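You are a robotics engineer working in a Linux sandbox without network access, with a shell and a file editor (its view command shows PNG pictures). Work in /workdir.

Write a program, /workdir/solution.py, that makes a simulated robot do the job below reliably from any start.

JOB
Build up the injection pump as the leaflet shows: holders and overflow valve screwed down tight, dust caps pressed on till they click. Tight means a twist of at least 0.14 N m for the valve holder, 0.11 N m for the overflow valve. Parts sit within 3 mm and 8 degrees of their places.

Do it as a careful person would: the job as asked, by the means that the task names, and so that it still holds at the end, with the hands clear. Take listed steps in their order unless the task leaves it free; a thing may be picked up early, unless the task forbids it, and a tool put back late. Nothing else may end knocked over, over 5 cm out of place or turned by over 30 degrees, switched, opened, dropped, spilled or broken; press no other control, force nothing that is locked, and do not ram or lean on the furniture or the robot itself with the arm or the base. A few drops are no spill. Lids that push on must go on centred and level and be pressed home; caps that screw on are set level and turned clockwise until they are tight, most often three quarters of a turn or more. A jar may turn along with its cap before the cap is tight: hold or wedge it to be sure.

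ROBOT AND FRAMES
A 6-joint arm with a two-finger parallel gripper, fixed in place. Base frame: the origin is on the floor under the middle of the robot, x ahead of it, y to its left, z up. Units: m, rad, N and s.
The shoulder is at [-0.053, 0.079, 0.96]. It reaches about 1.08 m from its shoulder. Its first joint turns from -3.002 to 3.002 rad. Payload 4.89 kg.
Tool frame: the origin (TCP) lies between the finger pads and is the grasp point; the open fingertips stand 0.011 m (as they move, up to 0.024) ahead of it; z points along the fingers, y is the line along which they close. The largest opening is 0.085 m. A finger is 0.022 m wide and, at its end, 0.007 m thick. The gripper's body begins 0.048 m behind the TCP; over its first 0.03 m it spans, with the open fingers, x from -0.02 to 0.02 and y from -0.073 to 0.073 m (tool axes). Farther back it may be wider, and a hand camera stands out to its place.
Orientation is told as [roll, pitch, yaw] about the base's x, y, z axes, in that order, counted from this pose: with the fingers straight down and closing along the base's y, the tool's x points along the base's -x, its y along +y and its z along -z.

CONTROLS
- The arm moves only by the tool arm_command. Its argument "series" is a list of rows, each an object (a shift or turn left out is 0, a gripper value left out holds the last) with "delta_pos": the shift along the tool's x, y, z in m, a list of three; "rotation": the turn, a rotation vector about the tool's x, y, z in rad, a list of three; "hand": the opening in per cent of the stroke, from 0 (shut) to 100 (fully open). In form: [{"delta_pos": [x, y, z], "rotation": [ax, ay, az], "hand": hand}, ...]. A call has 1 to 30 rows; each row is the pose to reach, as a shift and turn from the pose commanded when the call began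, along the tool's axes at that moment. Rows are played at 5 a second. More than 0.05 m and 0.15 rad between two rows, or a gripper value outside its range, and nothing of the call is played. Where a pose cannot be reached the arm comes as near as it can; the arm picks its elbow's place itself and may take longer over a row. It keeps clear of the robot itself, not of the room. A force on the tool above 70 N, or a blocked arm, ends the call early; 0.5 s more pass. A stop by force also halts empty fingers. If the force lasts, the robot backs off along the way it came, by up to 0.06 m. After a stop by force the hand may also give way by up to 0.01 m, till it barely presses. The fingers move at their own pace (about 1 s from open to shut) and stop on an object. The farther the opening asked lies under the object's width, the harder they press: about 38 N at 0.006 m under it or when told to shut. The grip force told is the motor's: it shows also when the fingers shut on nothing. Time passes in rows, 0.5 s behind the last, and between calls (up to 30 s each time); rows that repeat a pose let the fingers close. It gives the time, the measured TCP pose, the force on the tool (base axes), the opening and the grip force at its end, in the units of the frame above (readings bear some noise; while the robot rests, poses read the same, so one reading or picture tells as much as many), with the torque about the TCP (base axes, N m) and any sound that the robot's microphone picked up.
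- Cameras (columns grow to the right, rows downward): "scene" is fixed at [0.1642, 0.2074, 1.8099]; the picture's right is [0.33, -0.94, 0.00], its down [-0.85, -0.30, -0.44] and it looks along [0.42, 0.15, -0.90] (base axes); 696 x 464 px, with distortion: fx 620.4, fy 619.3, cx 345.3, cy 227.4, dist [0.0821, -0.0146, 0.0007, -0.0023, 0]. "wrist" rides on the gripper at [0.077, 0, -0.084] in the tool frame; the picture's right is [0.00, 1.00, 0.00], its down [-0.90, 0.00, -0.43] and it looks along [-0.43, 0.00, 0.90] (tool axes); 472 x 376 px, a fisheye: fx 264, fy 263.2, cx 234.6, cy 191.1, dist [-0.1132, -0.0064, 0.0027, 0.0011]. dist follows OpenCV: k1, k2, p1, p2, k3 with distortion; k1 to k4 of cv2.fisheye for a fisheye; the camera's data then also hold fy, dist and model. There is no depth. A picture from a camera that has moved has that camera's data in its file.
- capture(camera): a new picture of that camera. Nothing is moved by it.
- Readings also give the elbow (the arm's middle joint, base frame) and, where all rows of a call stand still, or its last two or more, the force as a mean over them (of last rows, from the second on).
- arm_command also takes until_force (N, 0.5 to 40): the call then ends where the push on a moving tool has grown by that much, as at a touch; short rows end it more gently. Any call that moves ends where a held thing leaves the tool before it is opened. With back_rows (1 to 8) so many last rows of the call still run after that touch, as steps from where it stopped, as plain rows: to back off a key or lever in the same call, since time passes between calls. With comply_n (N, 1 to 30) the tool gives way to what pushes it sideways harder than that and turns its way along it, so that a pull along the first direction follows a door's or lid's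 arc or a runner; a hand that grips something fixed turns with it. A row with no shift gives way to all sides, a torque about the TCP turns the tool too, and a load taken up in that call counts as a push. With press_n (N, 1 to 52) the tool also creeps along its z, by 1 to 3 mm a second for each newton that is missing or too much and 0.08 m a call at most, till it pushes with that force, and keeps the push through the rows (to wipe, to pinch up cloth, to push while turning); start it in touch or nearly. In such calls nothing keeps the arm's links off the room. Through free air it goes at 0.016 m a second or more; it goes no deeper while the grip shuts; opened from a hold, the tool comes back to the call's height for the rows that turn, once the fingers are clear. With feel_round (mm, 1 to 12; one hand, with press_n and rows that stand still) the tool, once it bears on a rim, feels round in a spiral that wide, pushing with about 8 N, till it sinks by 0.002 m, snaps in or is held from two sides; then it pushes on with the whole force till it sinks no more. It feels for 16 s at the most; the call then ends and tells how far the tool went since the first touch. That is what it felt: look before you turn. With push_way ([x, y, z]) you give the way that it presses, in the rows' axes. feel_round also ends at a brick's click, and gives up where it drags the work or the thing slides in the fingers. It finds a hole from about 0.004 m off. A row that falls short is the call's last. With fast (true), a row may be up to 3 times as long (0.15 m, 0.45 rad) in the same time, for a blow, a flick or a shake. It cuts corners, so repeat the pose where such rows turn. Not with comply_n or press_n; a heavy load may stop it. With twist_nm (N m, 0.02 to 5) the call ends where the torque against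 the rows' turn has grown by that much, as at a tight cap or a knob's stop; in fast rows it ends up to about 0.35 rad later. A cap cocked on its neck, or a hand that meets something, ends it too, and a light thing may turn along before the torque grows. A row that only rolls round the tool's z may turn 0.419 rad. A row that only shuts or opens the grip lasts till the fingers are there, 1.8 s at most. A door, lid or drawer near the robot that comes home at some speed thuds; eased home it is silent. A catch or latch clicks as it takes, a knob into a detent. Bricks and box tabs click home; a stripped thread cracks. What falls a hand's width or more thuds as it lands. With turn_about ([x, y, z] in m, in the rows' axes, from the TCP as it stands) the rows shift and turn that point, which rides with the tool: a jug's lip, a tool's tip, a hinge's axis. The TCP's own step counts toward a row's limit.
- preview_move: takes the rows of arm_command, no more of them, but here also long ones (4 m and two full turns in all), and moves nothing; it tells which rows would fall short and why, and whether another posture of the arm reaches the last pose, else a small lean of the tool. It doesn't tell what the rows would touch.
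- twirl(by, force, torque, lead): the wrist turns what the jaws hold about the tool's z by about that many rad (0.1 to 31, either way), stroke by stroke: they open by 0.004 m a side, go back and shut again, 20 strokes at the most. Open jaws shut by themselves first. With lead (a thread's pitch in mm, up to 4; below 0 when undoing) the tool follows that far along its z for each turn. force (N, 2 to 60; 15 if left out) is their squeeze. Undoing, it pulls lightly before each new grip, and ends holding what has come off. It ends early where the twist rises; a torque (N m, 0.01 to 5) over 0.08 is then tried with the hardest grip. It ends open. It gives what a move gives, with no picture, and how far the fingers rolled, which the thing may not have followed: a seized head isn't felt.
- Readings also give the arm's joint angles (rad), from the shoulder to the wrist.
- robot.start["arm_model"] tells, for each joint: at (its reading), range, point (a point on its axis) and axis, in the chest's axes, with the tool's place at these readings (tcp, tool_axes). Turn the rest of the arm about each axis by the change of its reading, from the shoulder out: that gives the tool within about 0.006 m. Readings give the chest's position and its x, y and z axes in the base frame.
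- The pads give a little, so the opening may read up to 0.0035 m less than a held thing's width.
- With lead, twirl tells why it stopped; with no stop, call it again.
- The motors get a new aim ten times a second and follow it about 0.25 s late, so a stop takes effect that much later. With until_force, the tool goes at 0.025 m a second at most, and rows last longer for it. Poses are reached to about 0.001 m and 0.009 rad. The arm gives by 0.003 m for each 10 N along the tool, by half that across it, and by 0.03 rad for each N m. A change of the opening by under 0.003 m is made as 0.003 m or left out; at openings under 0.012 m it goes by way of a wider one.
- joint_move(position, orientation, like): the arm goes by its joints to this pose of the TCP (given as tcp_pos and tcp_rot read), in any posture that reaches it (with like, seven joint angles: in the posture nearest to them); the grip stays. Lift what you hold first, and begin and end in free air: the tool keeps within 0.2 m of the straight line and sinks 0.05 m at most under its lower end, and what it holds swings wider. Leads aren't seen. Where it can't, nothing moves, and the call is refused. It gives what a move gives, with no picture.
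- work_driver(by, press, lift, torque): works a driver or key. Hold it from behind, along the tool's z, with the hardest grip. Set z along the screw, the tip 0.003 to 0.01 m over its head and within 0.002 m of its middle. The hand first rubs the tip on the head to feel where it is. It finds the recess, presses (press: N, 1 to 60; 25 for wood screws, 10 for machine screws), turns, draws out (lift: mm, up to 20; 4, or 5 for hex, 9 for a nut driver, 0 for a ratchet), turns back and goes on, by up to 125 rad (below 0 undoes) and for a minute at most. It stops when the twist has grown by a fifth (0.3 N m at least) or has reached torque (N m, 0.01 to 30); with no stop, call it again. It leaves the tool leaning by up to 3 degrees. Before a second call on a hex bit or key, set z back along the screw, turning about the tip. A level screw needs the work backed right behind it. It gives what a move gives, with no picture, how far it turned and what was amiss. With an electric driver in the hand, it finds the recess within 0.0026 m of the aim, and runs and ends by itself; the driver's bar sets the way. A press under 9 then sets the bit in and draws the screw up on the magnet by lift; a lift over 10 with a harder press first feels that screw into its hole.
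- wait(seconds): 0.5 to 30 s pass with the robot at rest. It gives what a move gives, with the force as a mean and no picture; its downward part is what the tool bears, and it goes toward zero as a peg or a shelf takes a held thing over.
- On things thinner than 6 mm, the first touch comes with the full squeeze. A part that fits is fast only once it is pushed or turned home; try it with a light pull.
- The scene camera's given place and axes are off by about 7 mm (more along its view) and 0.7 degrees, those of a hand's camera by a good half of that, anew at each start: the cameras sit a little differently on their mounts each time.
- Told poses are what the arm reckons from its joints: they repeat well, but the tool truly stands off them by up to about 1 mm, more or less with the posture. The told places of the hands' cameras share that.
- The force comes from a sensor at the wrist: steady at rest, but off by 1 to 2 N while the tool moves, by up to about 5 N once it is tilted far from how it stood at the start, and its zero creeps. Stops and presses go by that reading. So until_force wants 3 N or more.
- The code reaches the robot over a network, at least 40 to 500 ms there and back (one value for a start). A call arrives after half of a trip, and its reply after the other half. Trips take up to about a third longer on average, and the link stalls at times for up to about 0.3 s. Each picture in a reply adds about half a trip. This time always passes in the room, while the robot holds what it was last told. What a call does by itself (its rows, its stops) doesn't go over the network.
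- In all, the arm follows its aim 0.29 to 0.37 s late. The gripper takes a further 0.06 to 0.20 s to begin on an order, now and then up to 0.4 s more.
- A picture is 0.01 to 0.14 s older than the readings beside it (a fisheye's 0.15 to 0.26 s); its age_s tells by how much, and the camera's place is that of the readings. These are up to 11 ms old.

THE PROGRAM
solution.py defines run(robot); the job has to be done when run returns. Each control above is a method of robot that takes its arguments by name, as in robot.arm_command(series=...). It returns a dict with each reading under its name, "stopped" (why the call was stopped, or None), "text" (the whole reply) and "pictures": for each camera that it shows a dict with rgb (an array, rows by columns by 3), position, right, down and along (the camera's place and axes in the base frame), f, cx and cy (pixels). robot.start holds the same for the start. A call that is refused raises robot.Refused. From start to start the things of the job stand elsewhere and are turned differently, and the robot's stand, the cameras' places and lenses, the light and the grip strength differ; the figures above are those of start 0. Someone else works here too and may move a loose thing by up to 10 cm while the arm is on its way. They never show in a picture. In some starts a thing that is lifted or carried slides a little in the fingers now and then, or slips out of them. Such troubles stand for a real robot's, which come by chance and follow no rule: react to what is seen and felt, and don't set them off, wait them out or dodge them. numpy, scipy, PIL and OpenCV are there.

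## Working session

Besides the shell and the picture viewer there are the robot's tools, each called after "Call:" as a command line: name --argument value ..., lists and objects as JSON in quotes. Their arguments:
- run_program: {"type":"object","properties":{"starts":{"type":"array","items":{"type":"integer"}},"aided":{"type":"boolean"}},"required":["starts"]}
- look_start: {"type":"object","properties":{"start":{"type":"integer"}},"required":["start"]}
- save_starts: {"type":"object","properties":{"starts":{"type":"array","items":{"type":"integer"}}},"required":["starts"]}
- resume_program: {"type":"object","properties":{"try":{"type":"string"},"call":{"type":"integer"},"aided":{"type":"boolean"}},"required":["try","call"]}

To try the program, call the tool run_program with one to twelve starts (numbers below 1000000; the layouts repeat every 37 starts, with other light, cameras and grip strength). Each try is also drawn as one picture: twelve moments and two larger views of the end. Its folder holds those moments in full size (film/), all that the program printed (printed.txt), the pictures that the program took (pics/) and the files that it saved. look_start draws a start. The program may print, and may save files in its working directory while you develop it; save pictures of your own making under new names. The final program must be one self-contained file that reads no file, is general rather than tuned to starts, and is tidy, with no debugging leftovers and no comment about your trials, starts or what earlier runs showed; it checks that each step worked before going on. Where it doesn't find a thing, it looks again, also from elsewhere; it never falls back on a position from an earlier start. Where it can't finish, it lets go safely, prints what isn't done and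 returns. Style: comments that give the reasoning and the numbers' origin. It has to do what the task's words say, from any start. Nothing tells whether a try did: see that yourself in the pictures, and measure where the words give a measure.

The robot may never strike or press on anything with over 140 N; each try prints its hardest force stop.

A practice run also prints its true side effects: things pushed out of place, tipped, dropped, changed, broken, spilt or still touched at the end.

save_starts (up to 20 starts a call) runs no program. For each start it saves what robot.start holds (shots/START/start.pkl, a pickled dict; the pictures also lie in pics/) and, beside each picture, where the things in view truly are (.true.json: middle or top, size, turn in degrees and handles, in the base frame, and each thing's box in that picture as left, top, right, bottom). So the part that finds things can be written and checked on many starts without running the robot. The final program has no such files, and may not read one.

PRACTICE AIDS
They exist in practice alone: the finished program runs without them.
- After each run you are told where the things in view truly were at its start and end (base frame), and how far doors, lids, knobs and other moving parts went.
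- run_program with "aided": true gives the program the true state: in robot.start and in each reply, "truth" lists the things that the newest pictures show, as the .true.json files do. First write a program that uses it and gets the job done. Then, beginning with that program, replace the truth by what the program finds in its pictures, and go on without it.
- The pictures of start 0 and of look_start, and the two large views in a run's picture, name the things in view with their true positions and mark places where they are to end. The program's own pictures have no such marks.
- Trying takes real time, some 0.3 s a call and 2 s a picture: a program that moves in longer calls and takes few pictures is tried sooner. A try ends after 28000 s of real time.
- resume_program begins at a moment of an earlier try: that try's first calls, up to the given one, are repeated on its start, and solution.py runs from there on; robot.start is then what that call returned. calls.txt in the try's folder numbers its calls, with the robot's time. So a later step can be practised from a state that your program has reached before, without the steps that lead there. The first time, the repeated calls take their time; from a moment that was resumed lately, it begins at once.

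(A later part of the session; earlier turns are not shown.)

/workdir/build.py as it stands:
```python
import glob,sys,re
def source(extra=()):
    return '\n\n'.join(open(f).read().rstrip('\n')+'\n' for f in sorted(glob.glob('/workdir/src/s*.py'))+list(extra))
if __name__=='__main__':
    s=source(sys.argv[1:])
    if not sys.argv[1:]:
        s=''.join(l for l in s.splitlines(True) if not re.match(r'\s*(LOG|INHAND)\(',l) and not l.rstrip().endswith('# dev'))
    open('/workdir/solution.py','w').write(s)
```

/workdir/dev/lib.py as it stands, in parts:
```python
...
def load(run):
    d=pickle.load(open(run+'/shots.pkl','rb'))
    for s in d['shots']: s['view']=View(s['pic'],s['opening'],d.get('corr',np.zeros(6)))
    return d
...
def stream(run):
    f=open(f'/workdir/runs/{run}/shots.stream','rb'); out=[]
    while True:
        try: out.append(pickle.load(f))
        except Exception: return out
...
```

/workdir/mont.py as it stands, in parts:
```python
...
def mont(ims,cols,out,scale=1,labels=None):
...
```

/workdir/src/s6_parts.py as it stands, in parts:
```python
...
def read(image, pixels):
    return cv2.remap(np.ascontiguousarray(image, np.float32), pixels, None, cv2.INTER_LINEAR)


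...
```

Call:
run_program --starts '[160,124,125,127,128,129,130,132,133,134,135,144]'

```text
start 160: the program ran to its end; ended at 1772 s after 641 calls; force stops 0; side effects: none; picture: runs/023_start160/film.png
truly, at the start (base frame, m): delivery valve middle [0.542, 0.676, 0.755], turned -74.0 degrees; delivery spring middle [0.558, 0.301, 0.75], turned -138.0 degrees; delivery valve middle [0.648, 0.692, 0.755], turned 37.0 degrees; delivery spring middle [0.515, 0.346, 0.75], turned -46.0 degrees; delivery valve middle [0.577, 0.362, 0.755], turned 31.0 degrees; delivery spring middle [0.779, 0.455, 0.75], turned 173.0 degrees; delivery valve middle [0.735, 0.511, 0.755], turned -12.0 degrees; delivery spring middle [0.709, 0.592, 0.75], turned -114.0 degrees; valve holder middle [0.619, 0.287, 0.752], turned 38.0 degrees; dust cap middle [0.507, 0.247, 0.749], turned -8.0 degrees; valve holder middle [0.67, 0.304, 0.76], turned -32.0 degrees; dust cap middle [0.516, -0.068, 0.758], turned -47.0 degrees; valve holder middle [0.623, -0.034, 0.762], turned -144.0 degrees; dust cap middle [0.742, -0.065, 0.749], turned -4.0 degrees; valve holder middle [0.617, 0.188, 0.752], turned -57.0 degrees; dust cap middle [0.455, 0.035, 0.749], turned 29.0 degrees
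truly, at the end (base frame, m): valve holder middle [0.732, 0.303, 0.87], turned -96.0 degrees; dust cap middle [0.732, 0.303, 0.889], turned 2.0 degrees; valve holder middle [0.735, 0.351, 0.87], turned -172.0 degrees; dust cap middle [0.725, 0.207, 0.889], turned 7.0 degrees; valve holder middle [0.725, 0.207, 0.87], turned 140.0 degrees; dust cap middle [0.735, 0.351, 0.889], turned 38.0 degrees; valve holder middle [0.729, 0.255, 0.87], turned -42.0 degrees; dust cap middle [0.729, 0.255, 0.889], turned 62.0 degrees; overflow valve middle [0.722, 0.157, 0.866], turned 95.0 degrees; leaflet middle [0.99, 0.152, 0.873], turned -104.0 degrees; parts board middle [0.567, 0.022, 0.748], turned -94.0 degrees
valve holder 4: the arm did not get to its goal (stopped in row 8: the held thing left the tool; the commanded pose is now the measured one)
The pump is built up.

start 124: the program ran to its end; ended at 1862 s after 617 calls; force stops 0; side effects: none; picture: runs/023_start124/film.png
truly, at the start (base frame, m): delivery valve middle [0.541, 0.424, 0.755], turned -112.0 degrees; delivery spring middle [0.506, 0.352, 0.75], turned -155.0 degrees; delivery valve middle [0.636, 0.635, 0.747], turned -81.0 degrees; delivery spring middle [0.483, 0.467, 0.75], turned -80.0 degrees; delivery valve middle [0.595, 0.412, 0.755], turned 147.0 degrees; delivery spring middle [0.486, 0.741, 0.75], turned 31.0 degrees; delivery valve middle [0.637, 0.373, 0.755], turned -113.0 degrees; delivery spring middle [0.716, 0.556, 0.75], turned -72.0 degrees; valve holder middle [0.696, -0.11, 0.752], turned -14.0 degrees; dust cap middle [0.743, 0.095, 0.749], turned -20.0 degrees; valve holder middle [0.571, 0.345, 0.752], turned 18.0 degrees; dust cap middle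 [0.745, 0.026, 0.749], turned 84.0 degrees; valve holder middle [0.543, 0.039, 0.752], turned 130.0 degrees; dust cap middle [0.565, 0.231, 0.749], turned 120.0 degrees; valve holder middle [0.761, -0.069, 0.752], turned -105.0 degrees; dust cap middle [0.522, 0.221, 0.749], turned -101.0 degrees
truly, at the end (base frame, m): valve holder middle [0.749, 0.285, 0.87], turned 23.0 degrees; dust cap middle [0.726, 0.427, 0.889], turned 13.0 degrees; valve holder middle [0.726, 0.427, 0.87], turned -106.0 degrees; dust cap middle [0.749, 0.285, 0.889], turned 122.0 degrees; valve holder middle [0.734, 0.38, 0.87], turned 29.0 degrees; dust cap middle [0.742, 0.332, 0.889], turned 174.0 degrees; valve holder middle [0.742, 0.332, 0.87], turned 178.0 degrees; dust cap middle [0.734, 0.38, 0.889], turned -85.0 degrees; overflow valve middle [0.757, 0.236, 0.866], turned -141.0 degrees; leaflet middle [0.956, 0.504, 0.873], turned -88.0 degrees; parts board middle [0.638, 0.068, 0.748], turned -81.0 degrees
dust cap 2: the dust cap is no longer where it was
The pump is built up.

start 125: the program ran to its end; ended at 1671 s after 606 calls; force stops 0; side effects: none; picture: runs/023_start125/film.png
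truly, at the start (base frame, m): delivery valve middle [0.801, 0.641, 0.755], turned 174.0 degrees; delivery spring middle [0.673, 0.725, 0.75], turned -173.0 degrees; delivery valve middle [0.591, 0.346, 0.755], turned 118.0 degrees; delivery spring middle [0.68, 0.368, 0.75], turned -79.0 degrees; delivery valve middle [0.816, 0.538, 0.755], turned -140.0 degrees; delivery spring middle [0.713, 0.639, 0.76], turned -136.0 degrees; delivery valve middle [0.547, 0.439, 0.755], turned 149.0 degrees; delivery spring middle [0.666, 0.543, 0.76], turned -17.0 degrees; valve holder middle [0.633, 0.153, 0.762], turned 21.0 degrees; dust cap middle [0.692, 0.329, 0.749], turned -97.0 degrees; valve holder middle [0.633, 0.257, 0.752], turned -172.0 degrees; dust cap middle [0.533, 0.126, 0.749], turned 22.0 degrees; valve holder middle [0.526, 0.036, 0.752], turned 5.0 degrees; dust cap middle [0.711, -0.105, 0.749], turned -13.0 degrees; valve holder middle [0.69, 0.222, 0.752], turned -66.0 degrees; dust cap middle [0.635, 0.333, 0.749], turned -9.0 degrees
truly, at the end (base frame, m): valve holder middle [0.788, 0.299, 0.87], turned 71.0 degrees; dust cap middle [0.795, 0.395, 0.889], turned -69.0 degrees; valve holder middle [0.791, 0.347, 0.87], turned 152.0 degrees; dust cap middle [0.788, 0.299, 0.889], turned 44.0 degrees; valve holder middle [0.785, 0.251, 0.87], turned 68.0 degrees; dust cap middle [0.785, 0.251, 0.889], turned 19.0 degrees; valve holder middle [0.795, 0.395, 0.87], turned -28.0 degrees; dust cap middle [0.791, 0.347, 0.889], turned 2.0 degrees; overflow valve middle [0.781, 0.201, 0.866], turned 79.0 degrees; leaflet middle [1.078, 0.198, 0.873], turned -93.0 degrees; parts board middle [0.626, 0.066, 0.748], turned -94.0 degrees
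The pump is built up.

start 127: the program ran to its end; ended at 4270 s after 1354 calls; force stops 0; side effects: none; picture: runs/023_start127/film.png
truly, at the start (base frame, m): delivery valve middle [0.774, -0.051, 0.755], turned -104.0 degrees; delivery spring middle [0.627, 0.082, 0.75], turned 123.0 degrees; delivery valve middle [0.713, -0.082, 0.755], turned -81.0 degrees; delivery spring middle [0.475, -0.355, 0.75], turned -152.0 degrees; delivery valve middle [0.66, 0.065, 0.755], turned 65.0 degrees; delivery spring middle [0.572, -0.185, 0.76], turned 132.0 degrees; delivery valve middle [0.528, -0.288, 0.755], turned 79.0 degrees; delivery spring middle [0.467, -0.219, 0.75], turned -88.0 degrees; valve holder middle [0.519, -0.484, 0.752], turned -88.0 degrees; dust cap middle [0.432, -0.463, 0.749], turned -75.0 degrees; valve holder middle [0.587, -0.423, 0.754], turned -105.0 degrees; dust cap middle [0.656, -0.684, 0.749], turned 15.0 degrees; valve holder middle [0.487, -0.417, 0.752], turned -100.0 degrees; dust cap middle [0.568, -0.298, 0.749], turned 86.0 degrees; valve holder middle [0.535, -0.755, 0.752], turned 92.0 degrees; dust cap middle [0.368, -0.786, 0.749], turned -16.0 degrees
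truly, at the end (base frame, m): valve holder middle [0.661, -0.445, 0.87], turned 43.0 degrees; dust cap middle [0.432, -0.463, 0.749], turned -75.0 degrees; valve holder middle [0.685, -0.352, 0.87], turned -144.0 degrees; dust cap middle [0.656, -0.684, 0.749], turned 15.0 degrees; valve holder middle [0.673, -0.398, 0.87], turned 138.0 degrees; dust cap middle [0.568, -0.298, 0.749], turned 86.0 degrees; valve holder middle [0.65, -0.491, 0.87], turned -156.0 degrees; dust cap middle [0.368, -0.786, 0.749], turned -16.0 degrees; overflow valve middle [0.35, -0.659, 0.749], turned 103.0 degrees; rocker arm middle [1.29, -0.197, 0.919], turned 75.0 degrees
delivery valve 1: the delivery valve is no longer where it was
delivery valve 3: the delivery valve is no longer where it was
valve holder 4: the valve holder is no longer where it was
overflow valve: the overflow valve is no longer where it was
Stopping: too many attempts went wrong with the overflow valve.
Not done: overflow valve, dust cap 1, dust cap 2, dust cap 3, dust cap 4.

start 128: the program ran to its end; ended at 1854 s after 645 calls; force stops 0; side effects: none; picture: runs/023_start128/film.png
truly, at the start (base frame, m): delivery valve middle [0.727, 0.588, 0.755], turned -81.0 degrees; delivery spring middle [0.572, 0.291, 0.76], turned 67.0 degrees; delivery valve middle [0.613, 0.53, 0.755], turned 115.0 degrees; delivery spring middle [0.544, 0.257, 0.75], turned 98.0 degrees; delivery valve middle [0.562, 0.405, 0.755], turned -133.0 degrees; delivery spring middle [0.861, 0.27, 0.75], turned 152.0 degrees; delivery valve middle [0.814, 0.296, 0.755], turned -163.0 degrees; delivery spring middle [0.646, -0.091, 0.75], turned 174.0 degrees; valve holder middle [0.578, 0.155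, 0.752], turned -46.0 degrees; dust cap middle [0.667, -0.255, 0.749], turned -94.0 degrees; valve holder middle [0.462, 0.013, 0.752], turned -113.0 degrees; dust cap middle [0.645, 0.22, 0.749], turned 9.0 degrees; valve holder middle [0.477, -0.233, 0.762], turned 70.0 degrees; dust cap middle [0.462, -0.063, 0.748], turned -103.0 degrees; valve holder middle [0.519, -0.165, 0.762], turned 33.0 degrees; dust cap middle [0.619, 0.067, 0.749], turned 3.0 degrees
truly, at the end (base frame, m): valve holder middle [0.754, 0.167, 0.87], turned 175.0 degrees; dust cap middle [0.731, 0.074, 0.889], turned -58.0 degrees; valve holder middle [0.743, 0.12, 0.87], turned -47.0 degrees; dust cap middle [0.743, 0.12, 0.889], turned 5.0 degrees; valve holder middle [0.72, 0.027, 0.87], turned -13.0 degrees; dust cap middle [0.72, 0.027, 0.889], turned 128.0 degrees; valve holder middle [0.731, 0.074, 0.87], turned 35.0 degrees; dust cap middle [0.754, 0.167, 0.889], turned 16.0 degrees; overflow valve middle [0.708, -0.021, 0.866], turned 36.0 degrees; leaflet middle [0.977, 0.053, 0.873], turned -99.0 degrees; parts board middle [0.532, -0.128, 0.748], turned -104.0 degrees
valve holder 4: the valve holder slipped out of the fingers
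The pump is built up.

start 129: the program ran to its end; ended at 1833 s after 636 calls; force stops 0; side effects: none; picture: runs/023_start129/film.png
truly, at the start (base frame, m): delivery valve middle [0.515, 0.419, 0.755], turned 19.0 degrees; delivery spring middle [0.532, 0.467, 0.75], turned -72.0 degrees; delivery valve middle [0.644, 0.583, 0.765], turned 77.0 degrees; delivery spring middle [0.591, 0.567, 0.76], turned -136.0 degrees; delivery valve middle [0.558, 0.414, 0.755], turned -171.0 degrees; delivery spring middle [0.42, 0.718, 0.75], turned 100.0 degrees; delivery valve middle [0.442, 0.497, 0.755], turned -160.0 degrees; delivery spring middle [0.649, 0.253, 0.758], turned -1.0 degrees; valve holder middle [0.499, 0.356, 0.752], turned 19.0 degrees; dust cap middle [0.571, 0.377, 0.749], turned -27.0 degrees; valve holder middle [0.658, 0.159, 0.752], turned -55.0 degrees; dust cap middle [0.563, 0.325, 0.749], turned -152.0 degrees; valve holder middle [0.635, -0.027, 0.752], turned 156.0 degrees; dust cap middle [0.828, -0.017, 0.749], turned -147.0 degrees; valve holder middle [0.595, 0.236, 0.753], turned 178.0 degrees; dust cap middle [0.519, 0.302, 0.749], turned -62.0 degrees
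truly, at the end (base frame, m): valve holder middle [0.688, 0.376, 0.87], turned 63.0 degrees; dust cap middle [0.695, 0.281, 0.889], turned -34.0 degrees; valve holder middle [0.692, 0.328, 0.87], turned -89.0 degrees; dust cap middle [0.685, 0.424, 0.889], turned -133.0 degrees; valve holder middle [0.695, 0.281, 0.87], turned 154.0 degrees; dust cap middle [0.692, 0.328, 0.889], turned -105.0 degrees; valve holder middle [0.685, 0.424, 0.87], turned -81.0 degrees; dust cap middle [0.688, 0.376, 0.889], turned -45.0 degrees; overflow valve middle [0.698, 0.231, 0.866], turned 28.0 degrees; leaflet middle [0.929, 0.36, 0.873], turned -76.0 degrees; parts board middle [0.544, 0.085, 0.748], turned -89.0 degrees
delivery valve 3: the delivery valve slipped out of the fingers
The pump is built up.

start 130: the program ran to its end; ended at 1788 s after 612 calls; force stops 0; side effects: none; picture: runs/023_start130/film.png
truly, at the start (base frame, m): delivery valve middle [0.914, 0.382, 0.755], turned -95.0 degrees; delivery spring middle [0.753, 0.462, 0.76], turned -96.0 degrees; delivery valve middle [0.589, 0.465, 0.755], turned -7.0 degrees; delivery spring middle [0.667, 0.59, 0.745], turned 170.0 degrees; delivery valve middle [0.677, 0.319, 0.755], turned 54.0 degrees; delivery spring middle [0.704, 0.523, 0.76], turned 109.0 degrees; delivery valve middle [0.602, 0.586, 0.755], turned 90.0 degrees; delivery spring middle [0.601, 0.534, 0.75], turned 9.0 degrees; valve holder middle [0.669, 0.124, 0.752], turned 109.0 degrees; dust cap middle [0.562, 0.299, 0.749], turned -74.0 degrees; valve holder middle [0.581, 0.052, 0.762], turned 97.0 degrees; dust cap middle [0.509, 0.08, 0.749], turned -53.0 degrees; valve holder middle [0.602, 0.221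, 0.752], turned -35.0 degrees; dust cap middle [0.534, -0.272, 0.749], turned 22.0 degrees; valve holder middle [0.582, 0.176, 0.752], turned 114.0 degrees; dust cap middle [0.553, -0.219, 0.749], turned -52.0 degrees
truly, at the end (base frame, m): valve holder middle [0.791, 0.262, 0.87], turned 170.0 degrees; dust cap middle [0.783, 0.214, 0.889], turned -72.0 degrees; valve holder middle [0.768, 0.12, 0.87], turned -51.0 degrees; dust cap middle [0.791, 0.262, 0.889], turned -33.0 degrees; valve holder middle [0.783, 0.214, 0.87], turned 122.0 degrees; dust cap middle [0.768, 0.12, 0.889], turned 77.0 degrees; valve holder middle [0.775, 0.167, 0.87], turned 77.0 degrees; dust cap middle [0.775, 0.167, 0.889], turned 7.0 degrees; overflow valve middle [0.759, 0.07, 0.866], turned 96.0 degrees; leaflet middle [1.035, 0.198, 0.873], turned -96.0 degrees; parts board middle [0.593, -0.041, 0.748], turned -98.0 degrees
The pump is built up.

start 132: the program ran to its end; ended at 1695 s after 604 calls; force stops 0; side effects: none; picture: runs/023_start132/film.png
truly, at the start (base frame, m): delivery valve middle [0.676, 0.489, 0.755], turned 58.0 degrees; delivery spring middle [0.653, 0.091, 0.75], turned 156.0 degrees; delivery valve middle [0.514, 0.36, 0.755], turned -138.0 degrees; delivery spring middle [0.65, 0.208, 0.75], turned -13.0 degrees; delivery valve middle [0.565, 0.066, 0.755], turned 106.0 degrees; delivery spring middle [0.728, -0.006, 0.75], turned -57.0 degrees; delivery valve middle [0.841, 0.42, 0.755], turned -27.0 degrees; delivery spring middle [0.624, 0.315, 0.76], turned -88.0 degrees; valve holder middle [0.827, -0.077, 0.752], turned -144.0 degrees; dust cap middle [0.738, 0.292, 0.749], turned -93.0 degrees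; valve holder middle [0.621, 0.147, 0.752], turned -50.0 degrees; dust cap middle [0.638, 0.046, 0.749], turned -14.0 degrees; valve holder middle [0.728, 0.157, 0.753], turned -114.0 degrees; dust cap middle [0.866, -0.209, 0.749], turned -17.0 degrees; valve holder middle [0.748, -0.319, 0.753], turned -18.0 degrees; dust cap middle [0.679, 0.044, 0.749], turned -34.0 degrees
truly, at the end (base frame, m): valve holder middle [0.807, 0.185, 0.87], turned 156.0 degrees; dust cap middle [0.816, 0.137, 0.889], turned -76.0 degrees; valve holder middle [0.824, 0.09, 0.87], turned -115.0 degrees; dust cap middle [0.824, 0.09, 0.889], turned 7.0 degrees; valve holder middle [0.816, 0.137, 0.87], turned 137.0 degrees; dust cap middle [0.832, 0.043, 0.889], turned 14.0 degrees; valve holder middle [0.832, 0.043, 0.87], turned -173.0 degrees; dust cap middle [0.807, 0.185, 0.889], turned -6.0 degrees; overflow valve middle [0.841, -0.006, 0.866], turned -29.0 degrees; leaflet middle [1.098, 0.036, 0.873], turned -65.0 degrees; parts board middle [0.697, -0.172, 0.748], turned -84.0 degrees
The pump is built up.

start 133: the program ran to its end; ended at 1756 s after 623 calls; force stops 0; side effects: none; picture: runs/023_start133/film.png
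truly, at the start (base frame, m): delivery valve middle [0.724, 0.274, 0.755], turned -148.0 degrees; delivery spring middle [0.605, 0.348, 0.75], turned -45.0 degrees; delivery valve middle [0.642, 0.513, 0.755], turned -67.0 degrees; delivery spring middle [0.833, 0.472, 0.75], turned 9.0 degrees; delivery valve middle [0.827, 0.594, 0.755], turned -135.0 degrees; delivery spring middle [0.655, 0.343, 0.75], turned -159.0 degrees; delivery valve middle [0.622, 0.201, 0.755], turned 142.0 degrees; delivery spring middle [0.764, 0.034, 0.75], turned -29.0 degrees; valve holder middle [0.758, 0.191, 0.76], turned -27.0 degrees; dust cap middle [0.589, -0.115, 0.758], turned -8.0 degrees; valve holder middle [0.667, 0.254, 0.752], turned -47.0 degrees; dust cap middle [0.706, 0.191, 0.749], turned -85.0 degrees; valve holder middle [0.673, -0.162, 0.752], turned 119.0 degrees; dust cap middle [0.634, -0.202, 0.749], turned 20.0 degrees; valve holder middle [0.566, 0.187, 0.752], turned 151.0 degrees; dust cap middle [0.69, -0.211, 0.749], turned 170.0 degrees
truly, at the end (base frame, m): valve holder middle [0.839, 0.293, 0.87], turned 23.0 degrees; dust cap middle [0.829, 0.246, 0.889], turned 39.0 degrees; valve holder middle [0.829, 0.246, 0.87], turned 165.0 degrees; dust cap middle [0.839, 0.293, 0.889], turned -67.0 degrees; valve holder middle [0.809, 0.152, 0.87], turned 151.0 degrees; dust cap middle [0.809, 0.152, 0.889], turned 61.0 degrees; valve holder middle [0.819, 0.199, 0.87], turned 107.0 degrees; dust cap middle [0.819, 0.199, 0.889], turned -144.0 degrees; overflow valve middle [0.798, 0.104, 0.866], turned 72.0 degrees; leaflet middle [1.101, 0.143, 0.873], turned -99.0 degrees; parts board middle [0.626, -0.009, 0.748], turned -102.0 degrees
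The pump is built up.

start 134: the program ran to its end; ended at 1880 s after 734 calls; force stops 0; side effects: none; picture: runs/023_start134/film.png
truly, at the start (base frame, m): delivery valve middle [0.441, 0.464, 0.755], turned -80.0 degrees; delivery spring middle [0.413, 0.559, 0.75], turned 59.0 degrees; delivery valve middle [0.434, 0.623, 0.755], turned 134.0 degrees; delivery spring middle [0.572, 0.555, 0.75], turned 91.0 degrees; delivery valve middle [0.515, 0.714, 0.765], turned 165.0 degrees; delivery spring middle [0.619, 0.804, 0.75], turned -177.0 degrees; delivery valve middle [0.586, 0.356, 0.755], turned 55.0 degrees; delivery spring middle [0.491, 0.465, 0.75], turned -84.0 degrees; valve holder middle [0.45, 0.219, 0.752], turned -175.0 degrees; dust cap middle [0.785, 0.233, 0.749], turned 148.0 degrees; valve holder middle [0.523, 0.542, 0.752], turned -2.0 degrees; dust cap middle [0.521, 0.195, 0.758], turned -168.0 degrees; valve holder middle [0.557, 0.457, 0.752], turned -107.0 degrees; dust cap middle [0.456, 0.428, 0.749], turned -135.0 degrees; valve holder middle [0.631, 0.273, 0.752], turned 95.0 degrees; dust cap middle [0.704, 0.145, 0.749], turned -179.0 degrees
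truly, at the end (base frame, m): valve holder middle [0.68, 0.384, 0.87], turned -154.0 degrees; dust cap middle [0.671, 0.528, 0.889], turned 174.0 degrees; valve holder middle [0.677, 0.432, 0.87], turned -7.0 degrees; dust cap middle [0.677, 0.432, 0.889], turned -133.0 degrees; valve holder middle [0.674, 0.48, 0.87], turned 101.0 degrees; dust cap middle [0.674, 0.48, 0.889], turned -127.0 degrees; valve holder middle [0.671, 0.528, 0.87], turned -19.0 degrees; dust cap middle [0.68, 0.384, 0.889], turned -147.0 degrees; overflow valve middle [0.683, 0.335, 0.866], turned -173.0 degrees; leaflet middle [0.951, 0.334, 0.873], turned -84.0 degrees; parts board middle [0.548, 0.179, 0.748], turned -86.0 degrees
delivery valve 1: the arm did not get to its goal (stopped in row 6: the held thing left the tool; the commanded pose is now the measured one)
valve holder 2: the arm did not get to its goal (stopped in row 5: the held thing left the tool; the commanded pose is now the measured one)
The pump is built up.

start 135: the program ran to its end; ended at 1935 s after 718 calls; force stops 0; side effects: none; picture: runs/023_start135/film.png
truly, at the start (base frame, m): delivery valve middle [0.638, 0.301, 0.755], turned 74.0 degrees; delivery spring middle [0.904, 0.527, 0.75], turned -5.0 degrees; delivery valve middle [0.898, 0.409, 0.755], turned 75.0 degrees; delivery spring middle [0.772, 0.204, 0.75], turned 107.0 degrees; delivery valve middle [0.68, 0.131, 0.755], turned 135.0 degrees; delivery spring middle [0.65, 0.251, 0.75], turned -62.0 degrees; delivery valve middle [0.778, 0.546, 0.755], turned -175.0 degrees; delivery spring middle [0.629, 0.164, 0.75], turned -114.0 degrees; valve holder middle [0.575, 0.11, 0.752], turned -10.0 degrees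; dust cap middle [0.722, 0.135, 0.749], turned -164.0 degrees; valve holder middle [0.648, -0.099, 0.762], turned -179.0 degrees; dust cap middle [0.635, 0.058, 0.749], turned 81.0 degrees; valve holder middle [0.728, -0.236, 0.752], turned 13.0 degrees; dust cap middle [0.619, 0.052, 0.748], turned -100.0 degrees; valve holder middle [0.527, -0.137, 0.752], turned 130.0 degrees; dust cap middle [0.685, 0.024, 0.749], turned 67.0 degrees
truly, at the end (base frame, m): valve holder middle [0.844, 0.136, 0.87], turned -84.0 degrees; dust cap middle [0.844, 0.136, 0.889], turned -155.0 degrees; valve holder middle [0.856, 0.183, 0.87], turned 33.0 degrees; dust cap middle [0.832, 0.09, 0.889], turned 73.0 degrees; valve holder middle [0.832, 0.09, 0.87], turned 6.0 degrees; dust cap middle [0.82, 0.043, 0.889], turned 92.0 degrees; valve holder middle [0.82, 0.043, 0.87], turned 141.0 degrees; dust cap middle [0.856, 0.183, 0.889], turned 94.0 degrees; overflow valve middle [0.807, -0.005, 0.866], turned -78.0 degrees; leaflet middle [1.057, 0.036, 0.873], turned -118.0 degrees; parts board middle [0.635, -0.123, 0.748], turned -103.0 degrees
overflow valve: the arm did not get to its goal (stopped in row 15: the held thing left the tool; the commanded pose is now the measured one)
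overflow valve: the arm did not get to its goal (stopped in row 4: the held thing left the tool; the commanded pose is now the measured one)
The pump is built up.

start 144: the program ran to its end; ended at 1757 s after 652 calls; force stops 0; side effects: none; picture: runs/023_start144/film.png
truly, at the start (base frame, m): delivery valve middle [0.621, 0.49, 0.755], turned 24.0 degrees; delivery spring middle [0.603, 0.402, 0.75], turned 68.0 degrees; delivery valve middle [0.597, 0.733, 0.765], turned -177.0 degrees; delivery spring middle [0.632, 0.537, 0.75], turned 150.0 degrees; delivery valve middle [0.779, 0.27, 0.755], turned -63.0 degrees; delivery spring middle [0.627, 0.426, 0.75], turned 16.0 degrees; delivery valve middle [0.546, 0.43, 0.755], turned 138.0 degrees; delivery spring middle [0.471, 0.582, 0.75], turned -73.0 degrees; valve holder middle [0.688, 0.513, 0.76], turned -141.0 degrees; dust cap middle [0.86, 0.221, 0.749], turned 147.0 degrees; valve holder middle [0.779, 0.098, 0.753], turned -99.0 degrees; dust cap middle [0.682, 0.114, 0.758], turned -23.0 degrees; valve holder middle [0.571, 0.2, 0.752], turned -24.0 degrees; valve holder middle [0.553, 0.284, 0.752], turned 89.0 degrees; dust cap middle [0.609, 0.327, 0.749], turned -43.0 degrees; overflow valve middle [0.664, -0.031, 0.749], turned 74.0 degrees
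truly, at the end (base frame, m): valve holder middle [0.751, 0.515, 0.87], turned -79.0 degrees; dust cap middle [0.751, 0.515, 0.889], turned -176.0 degrees; valve holder middle [0.785, 0.375, 0.87], turned -90.0 degrees; dust cap middle [0.774, 0.422, 0.889], turned 8.0 degrees; valve holder middle [0.774, 0.422, 0.87], turned -25.0 degrees; dust cap middle [0.785, 0.375, 0.889], turned 151.0 degrees; valve holder middle [0.763, 0.469, 0.87], turned 74.0 degrees; dust cap middle [0.763, 0.469, 0.889], turned -26.0 degrees; overflow valve middle [0.797, 0.327, 0.866], turned -13.0 degrees; leaflet middle [1.031, 0.47, 0.873], turned -68.0 degrees; parts board middle [0.683, 0.132, 0.748], turned -74.0 degrees
dust cap 1: the dust cap has moved
The pump is built up.
```

View /workdir/runs/023_start127/film.png

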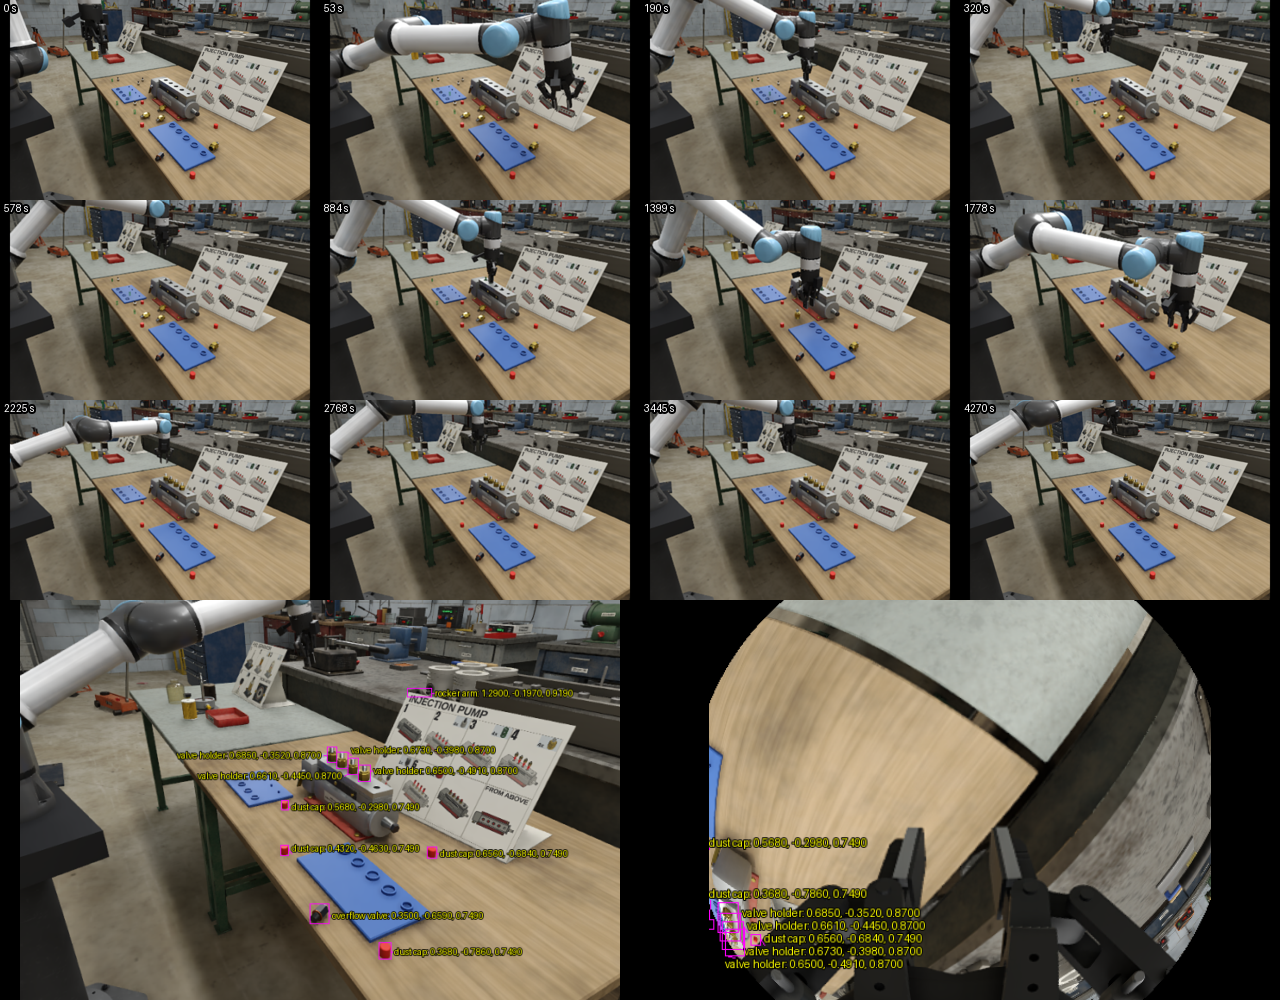

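```bash
cd /workdir; ls runs/023_start127/pics | wc -l; ls runs/023_start127/pics | head -6; ls runs/023_start127/pics | tail -4; cat runs/023_start127/pics/$(ls runs/023_start127/pics | grep json | tail -1); echo; cat dev/lib.py; cat dev/rec2.py; cat mont.py
```

```text
924
000_scene.json
000_scene.png
000_wrist.json
000_wrist.png
002_wrist.json
002_wrist.png
997_wrist.json
997_wrist.png
999_wrist.json
999_wrist.png
{"position": [0.9662, -0.0214, 0.9821], "right": [0.921, -0.3895, 0.0], "down": [-0.3516, -0.8315, 0.4301], "along": [-0.1675, -0.3961, -0.9028], "f": 264.0, "cx": 234.6, "cy": 191.1, "fy": 263.2, "dist": [-0.1132, -0.0064, 0.0027, 0.0011], "model": "fisheye", "age_s": 0.197}
import pickle,sys,glob,os,time
sys.path.insert(0,'/workdir')
import build
exec(build.source(),globals())
from mont import mont
np.set_printoptions(precision=4,suppress=True,linewidth=200)
def load(run):
    d=pickle.load(open(run+'/shots.pkl','rb'))
    for s in d['shots']: s['view']=View(s['pic'],s['opening'],d.get('corr',np.zeros(6)))
    return d
def crop(view,X,half=40,scale=4,img=None):
    u,v=view.project(np.array(X,float))
    M=np.array([[scale,0,(half-u)*scale],[0,scale,(half-v)*scale]])
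    im=np.ascontiguousarray(view.rgb[...,::-1]) if img is None else img
    return cv2.warpAffine(im,M,(int(2*half*scale),int(2*half*scale)),flags=cv2.INTER_CUBIC),M
def poly(im,view,P,col,M=None):
    uv=view.project(np.asarray(P))
    if M is not None: uv=uv@M[:,:2].T+M[:,2]
    if np.abs(uv).max()<5000: cv2.polylines(im,[np.int32(np.round(uv*16))],False,col,1,cv2.LINE_AA,4)
TNAMES={'delivery valve':'valve','delivery spring':'spring','valve holder':'holder','dust cap':'cap','overflow valve':'overflow','overflow valve (banjo bolt)':'overflow'}
def truth_frame(t):
    R=turn(t['yaw']*DEG*UP)@turn(t['tilt']*DEG*EX)
    if t['tilt']>20: R=R@turn(90*DEG*UP)
    else: R=R@turn(30*DEG*UP)
    return pose(np.array(t['centre'])-R[:,2]*t['size'][2]/2,R)
def LOG(*a): pass
def stream(run):
    f=open(f'/workdir/runs/{run}/shots.stream','rb'); out=[]
    while True:
        try: out.append(pickle.load(f))
        except Exception: return out
def bench_at(S,n):
    d=[s for s in S if 'state' in s and s['n']<=n][-1]
    b=Bench(Kinematics(S[0]['start'])); b.pump=Solid(d['pump'],PUMP_BOXES); b.height=d['pump'][2,3]
    b.boards=[Solid(f,x) for f,x in d['boards']]; b.top=Solid(d['pump'],d['top']); b.leaflet=Solid(d['leaflet'],[LEAFLET_BOX]); b.wood=d['wood']
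    b.parts=[Part(k,f) for k,f in d['parts']]; b.corr=d['corr']; return b
def view_at(run,S,n):
    s=[s for s in S if 'pic' in s and s['n']==n][0]; corr=[x for x in S if 'state' in x][-1]['corr']
    k=[x['n'] for x in S if 'pic' in x].index(n)
    rgb=cv2.imread(sorted(glob.glob(f'/workdir/runs/{run}/pics/*_wrist.png'),key=lambda p:int(os.path.basename(p).split('_')[0]))[k+1])[...,::-1]
    v=View(dict(s['pic'],rgb=rgb),s['opening'],corr); v.truth=s['truth']; return v
def tool_at(run,n):
    import re
    for l in open(f'/workdir/runs/{run}/log.txt'):
        if l.startswith(f'{n} ['):
            p=eval(re.search(r'tcp_pos=(\[.*?\])',l)[1]); r=eval(re.search(r'tcp_rot=(\[.*?\])',l)[1])
            return pose(p,Rotation.from_euler('xyz',r).as_matrix()@TOOL_DOWN)
def overlay(view,part,half=45,scale=2.2):
    im,M=crop(view,part.middle,half,scale)
    for rim in view.project(moved(part.frame,rims_of(part.kind))):
        uv=rim@M[:,:2].T+M[:,2]; cv2.polylines(im,[cv2.convexHull(np.int32(uv*16))],True,(255,0,255),1,cv2.LINE_AA,4)
    return im
def try_drag(b,p):
    return choose_drag(b,p)
# development only: logs every call
import pickle, time, traceback, os, resource
np.set_printoptions(precision=4,suppress=True,linewidth=200)
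TN={'delivery valve':'valve','delivery spring':'spring','valve holder':'holder','dust cap':'cap','overflow valve':'overflow'}
class Rec:
    def __init__(s,robot):
        s.robot=robot; s.start=robot.start; s.Refused=robot.Refused; s.truth=robot.start.get('truth'); s.log=open('log.txt','w'); s.n=0; s.last=robot.start; s.t0=time.time(); s.f=open('shots.stream','wb')
    def __getattr__(s,name):
        def call(**kw):
            t=time.time(); o=getattr(s.robot,name)(**kw); s.n+=1
            if name=='capture':
                s.truth=o.get('truth'); p=o['pictures'][kw['camera']]
                pickle.dump(dict(n=s.n,pic={k:v for k,v in p.items() if k!='rgb'},truth=o.get('truth'),opening=s.last['opening']),s.f); s.f.flush(); txt=''
            else:
                s.last=o
                skip=('text','truth','pictures','joint angles','elbow',"joints allow a turn about the tool's z of",'chest position','chest axes','torque','mean force')
                txt=' '.join(f'{k}={v}' for k,v in o.items() if k not in skip and v is not None and not k.startswith('stopped in')).replace('the force on the tool changed by as much as was asked; the commanded pose now lies on the row\'s line, as far along as the tool got','FORCE')
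            a={k:(v if k!='series' else (len(v),v[0].get('hand') and round(v[0]['hand']*.85,1))) for k,v in kw.items()}
            s.log.write(f'{s.n} [{time.time()-s.t0:.0f}] {name} {list(a.values())} -> {txt}\n'); s.log.flush()
            return o
        return call
REC=FIT=None
def LOG(*a):
    if REC: REC.log.write('# '+' '.join(str(x) for x in a)+'\n'); REC.log.flush()
def nearest_truth(part):
    T=[t for t in REC.truth or [] if TN.get(t['name'])==part.kind]
    return min(T,key=lambda t:np.linalg.norm(t['centre']-part.middle),default=None)
def INHAND(f):
    if REC.truth is None: return
    f.shoot(); p=Part(f.load.kind,f.arm.tool@f.load.frame); t=nearest_truth(p)
    if t: LOG('inhand',p.kind,'err',((t['centre']-p.middle)@f.arm.tool[:3,:3]*1000).round(1),'tilt',t['tilt'],'exp %.0f'%(angle_between(p.axis,UP)/DEG),'open',f.arm.opening)
def state(tag):
    b=FIT.bench
    pickle.dump(dict(state=tag,n=REC.n,corr=FIT.correction,pump=b.pump.frame,boards=[(B.frame,B.boxes/MM) for B in b.boards],top=b.top and b.top.boxes/MM,leaflet=b.leaflet.frame,parts=[(p.kind,p.frame) for p in b.parts],wood=b.wood,mounted=list(FIT.mounted)),REC.f); REC.f.flush()
def wrap(cls,name,after):
    old=getattr(cls,name)
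    def new(self,*a,**k):
        r=old(self,*a,**k); after(self,r,*a); return r
    setattr(cls,name,new)
def _insp(self,r,*a):
    t=nearest_truth(r)
    LOG('inspected',r.kind,r.middle,'tilt %.0f'%(angle_between(r.axis,UP)/DEG),*(('err',((r.middle-t['centre'])*1000).round(1),'true tilt',t['tilt']) if t else ()))
wrap(Finder,'inspect',_insp)
wrap(Finder,'refresh',lambda s,r,*a:(state('refresh'),LOG('loose',''.join(sorted(p.kind[0] for p in s.loose_parts())))))
wrap(Fitter,'mount',lambda s,r,*a:LOG('MOUNTED',*a,'clock',REC.last['clock']))
_init=Fitter.__init__
def _new(self,robot):
    global FIT; _init(self,robot); FIT=self
Fitter.__init__=_new
_run=run
def run(robot):
    global REC
    REC=Rec(robot); pickle.dump(dict(start={k:v for k,v in robot.start.items() if k!='pictures'}),REC.f)
    try: _run(REC)
    except Exception: traceback.print_exc(); LOG(traceback.format_exc())
    print('real %.0f cpu %.0f rss %.0f'%(time.time()-REC.t0,time.process_time(),resource.getrusage(resource.RUSAGE_SELF).ru_maxrss/1024))
import sys,cv2,numpy as np
def mont(ims,cols,out,scale=1,labels=None):
    ims=[cv2.resize(i,None,fx=scale,fy=scale,interpolation=cv2.INTER_CUBIC) if scale!=1 else i.copy() for i in ims]
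    h=max(i.shape[0] for i in ims);w=max(i.shape[1] for i in ims)
    rows=(len(ims)+cols-1)//cols
    M=np.zeros((rows*h,cols*w,3),np.uint8)
    for k,i in enumerate(ims):
        if labels: cv2.putText(i,str(labels[k]),(3,14),0,0.45,(0,255,255),1)
        M[k//cols*h:k//cols*h+i.shape[0],k%cols*w:k%cols*w+i.shape[1]]=i
    cv2.imwrite(out,M)
if __name__=='__main__':
    cols=int(sys.argv[1]);sc=float(sys.argv[2]);fs=sys.argv[3:]
    mont([cv2.imread(f) for f in fs],cols,'/workdir/v/m.png',sc,[f.split('/')[-1][:-4] for f in fs])
```

```bash
cd /workdir && export OMP_NUM_THREADS=1 OPENBLAS_NUM_THREADS=1 && cat > dev/replay.py <<'EOF'
exec(open('/workdir/dev/lib.py').read())
import json
def pics_of(run):
    fs=sorted(glob.glob(f'/workdir/runs/{run}/pics/*_wrist.png'),key=lambda p:int(os.path.basename(p).split('_')[0]))[1:]
    return fs
def pic(f):
    return dict(json.load(open(f[:-4]+'.json')),rgb=cv2.imread(f)[...,::-1])
def num(f): return int(os.path.basename(f).split('_')[0])
EOF
cat > dev/t70.py <<'EOF'
exec(open('/workdir/dev/replay.py').read())
fs=pics_of('023_start127')
mont([cv2.imread(f) for f in fs[:30]],6,'v/m.png',0.55,[num(f) for f in fs[:30]])
for r in sorted(glob.glob('runs/0[12]*_start*/shots.stream')):
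    run=r.split('/')[1]
    if int(run[:3])<12: continue
    S=stream(run); st=[s for s in S if 'state' in s and s['top'] is not None]
    if st:
        t=np.ravel(st[0]['top']); n=int(run.split('start')[1].split('_')[0]); print(n%37,run,t[:3].round(0),(t[1]-t[0]).round(0))
EOF
python3 dev/t70.py | sort -n
```

```text
0 014_start74 [-591.  609. -270.] 1200.0
1 014_start75 [-591.  609. -270.] 1200.0
2 014_start76 [-591.  609. -273.] 1200.0
3 014_start77 [-591.  609. -270.] 1200.0
4 012_start41 [-585.  609. -270.] 1194.0
4 017_start78 [-585.  609. -270.] 1194.0
5 012_start42 [-588.  609. -270.] 1197.0
5 017_start79 [-588.  609. -270.] 1197.0
6 012_start43 [-591.  609. -270.] 1200.0
6 020_start80 [-588.  609. -270.] 1197.0
7 014_start81 [-591.  609. -270.] 1200.0
8 017_start82 [-588.  609. -270.] 1197.0
8 019_start82 [-588.  609. -270.] 1197.0
8 020_start119 [-588.  609. -270.] 1197.0
8 021_start156 [-588.  609. -270.] 1197.0
9 017_start83 [-585.  609. -273.] 1194.0
9 018_start83 [-585.  609. -273.] 1194.0
9 020_start120 [-588.  609. -270.] 1197.0
9 021_start157 [-588.  609. -270.] 1197.0
10 017_start84 [-591.  609. -270.] 1200.0
11 017_start85 [-591.  609. -270.] 1200.0
12 012_start49 [-588.  609. -270.] 1197.0
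12 014_start86 [-591.  609. -270.] 1200.0
12 017_start123 [-588.  609. -270.] 1197.0
13 017_start87 [-588.  609. -270.] 1197.0
14 012_start51 [-588.  609. -270.] 1197.0
14 020_start88 [-591.  612. -270.] 1203.0
15 017_start89 [-588.  609. -270.] 1197.0
15 021_start126 [-588.  609. -270.] 1197.0
16 017_start90 [-591.  609. -270.] 1200.0
17 012_start54 [-588.  609. -270.] 1197.0
17 020_start91 [-588.  609. -270.] 1197.0
18 012_start55 [-588.  609. -270.] 1197.0
18 020_start92 [-588.  609. -270.] 1197.0
19 020_start93 [-588.  609. -270.] 1197.0
20 013_start57 [-591.  612. -270.] 1203.0
20 020_start94 [-591.  609. -270.] 1200.0
20 021_start131 [-594.  609. -270.] 1203.0
21 013_start58 [-588.  609. -270.] 1197.0
21 020_start95 [-591.  609. -270.] 1200.0
22 013_start59 [-591.  609. -270.] 1200.0
22 020_start96 [-588.  609. -270.] 1197.0
23 013_start60 [-591.  609. -270.] 1200.0
23 020_start97 [-591.  609. -270.] 1200.0
24 012_start61 [-591.  609. -270.] 1200.0
24 020_start98 [-591.  609. -270.] 1200.0
25 013_start62 [-585.  609. -270.] 1194.0
25 021_start99 [-588.  609. -270.] 1197.0
26 013_start63 [-588.  609. -270.] 1197.0
26 021_start100 [-588.  609. -270.] 1197.0
27 013_start64 [-591.  609. -270.] 1200.0
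27 021_start101 [-588.  609. -270.] 1197.0
28 014_start65 [-591.  609. -270.] 1200.0
28 017_start102 [-591.  609. -270.] 1200.0
29 014_start66 [-588.  609. -270.] 1197.0
29 021_start103 [-591.  609. -270.] 1200.0
30 014_start67 [-588.  609. -270.] 1197.0
30 021_start104 [-588.  609. -270.] 1197.0
31 014_start68 [-591.  609. -270.] 1200.0
31 021_start105 [-588.  609. -270.] 1197.0
32 013_start69 [-591.  609. -270.] 1200.0
32 021_start106 [-591.  609. -273.] 1200.0
33 014_start70 [-591.  609. -270.] 1200.0
33 015_start70 [-591.  609. -270.] 1200.0
33 016_start70 [-591.  609. -270.] 1200.0
33 017_start107 [-591.  609. -270.] 1200.0
34 013_start71 [-588.  609. -270.] 1197.0
34 021_start108 [-588.  609. -270.] 1197.0
35 014_start72 [-591.  609. -270.] 1200.0
36 013_start73 [-588.  609. -270.] 1197.0
```

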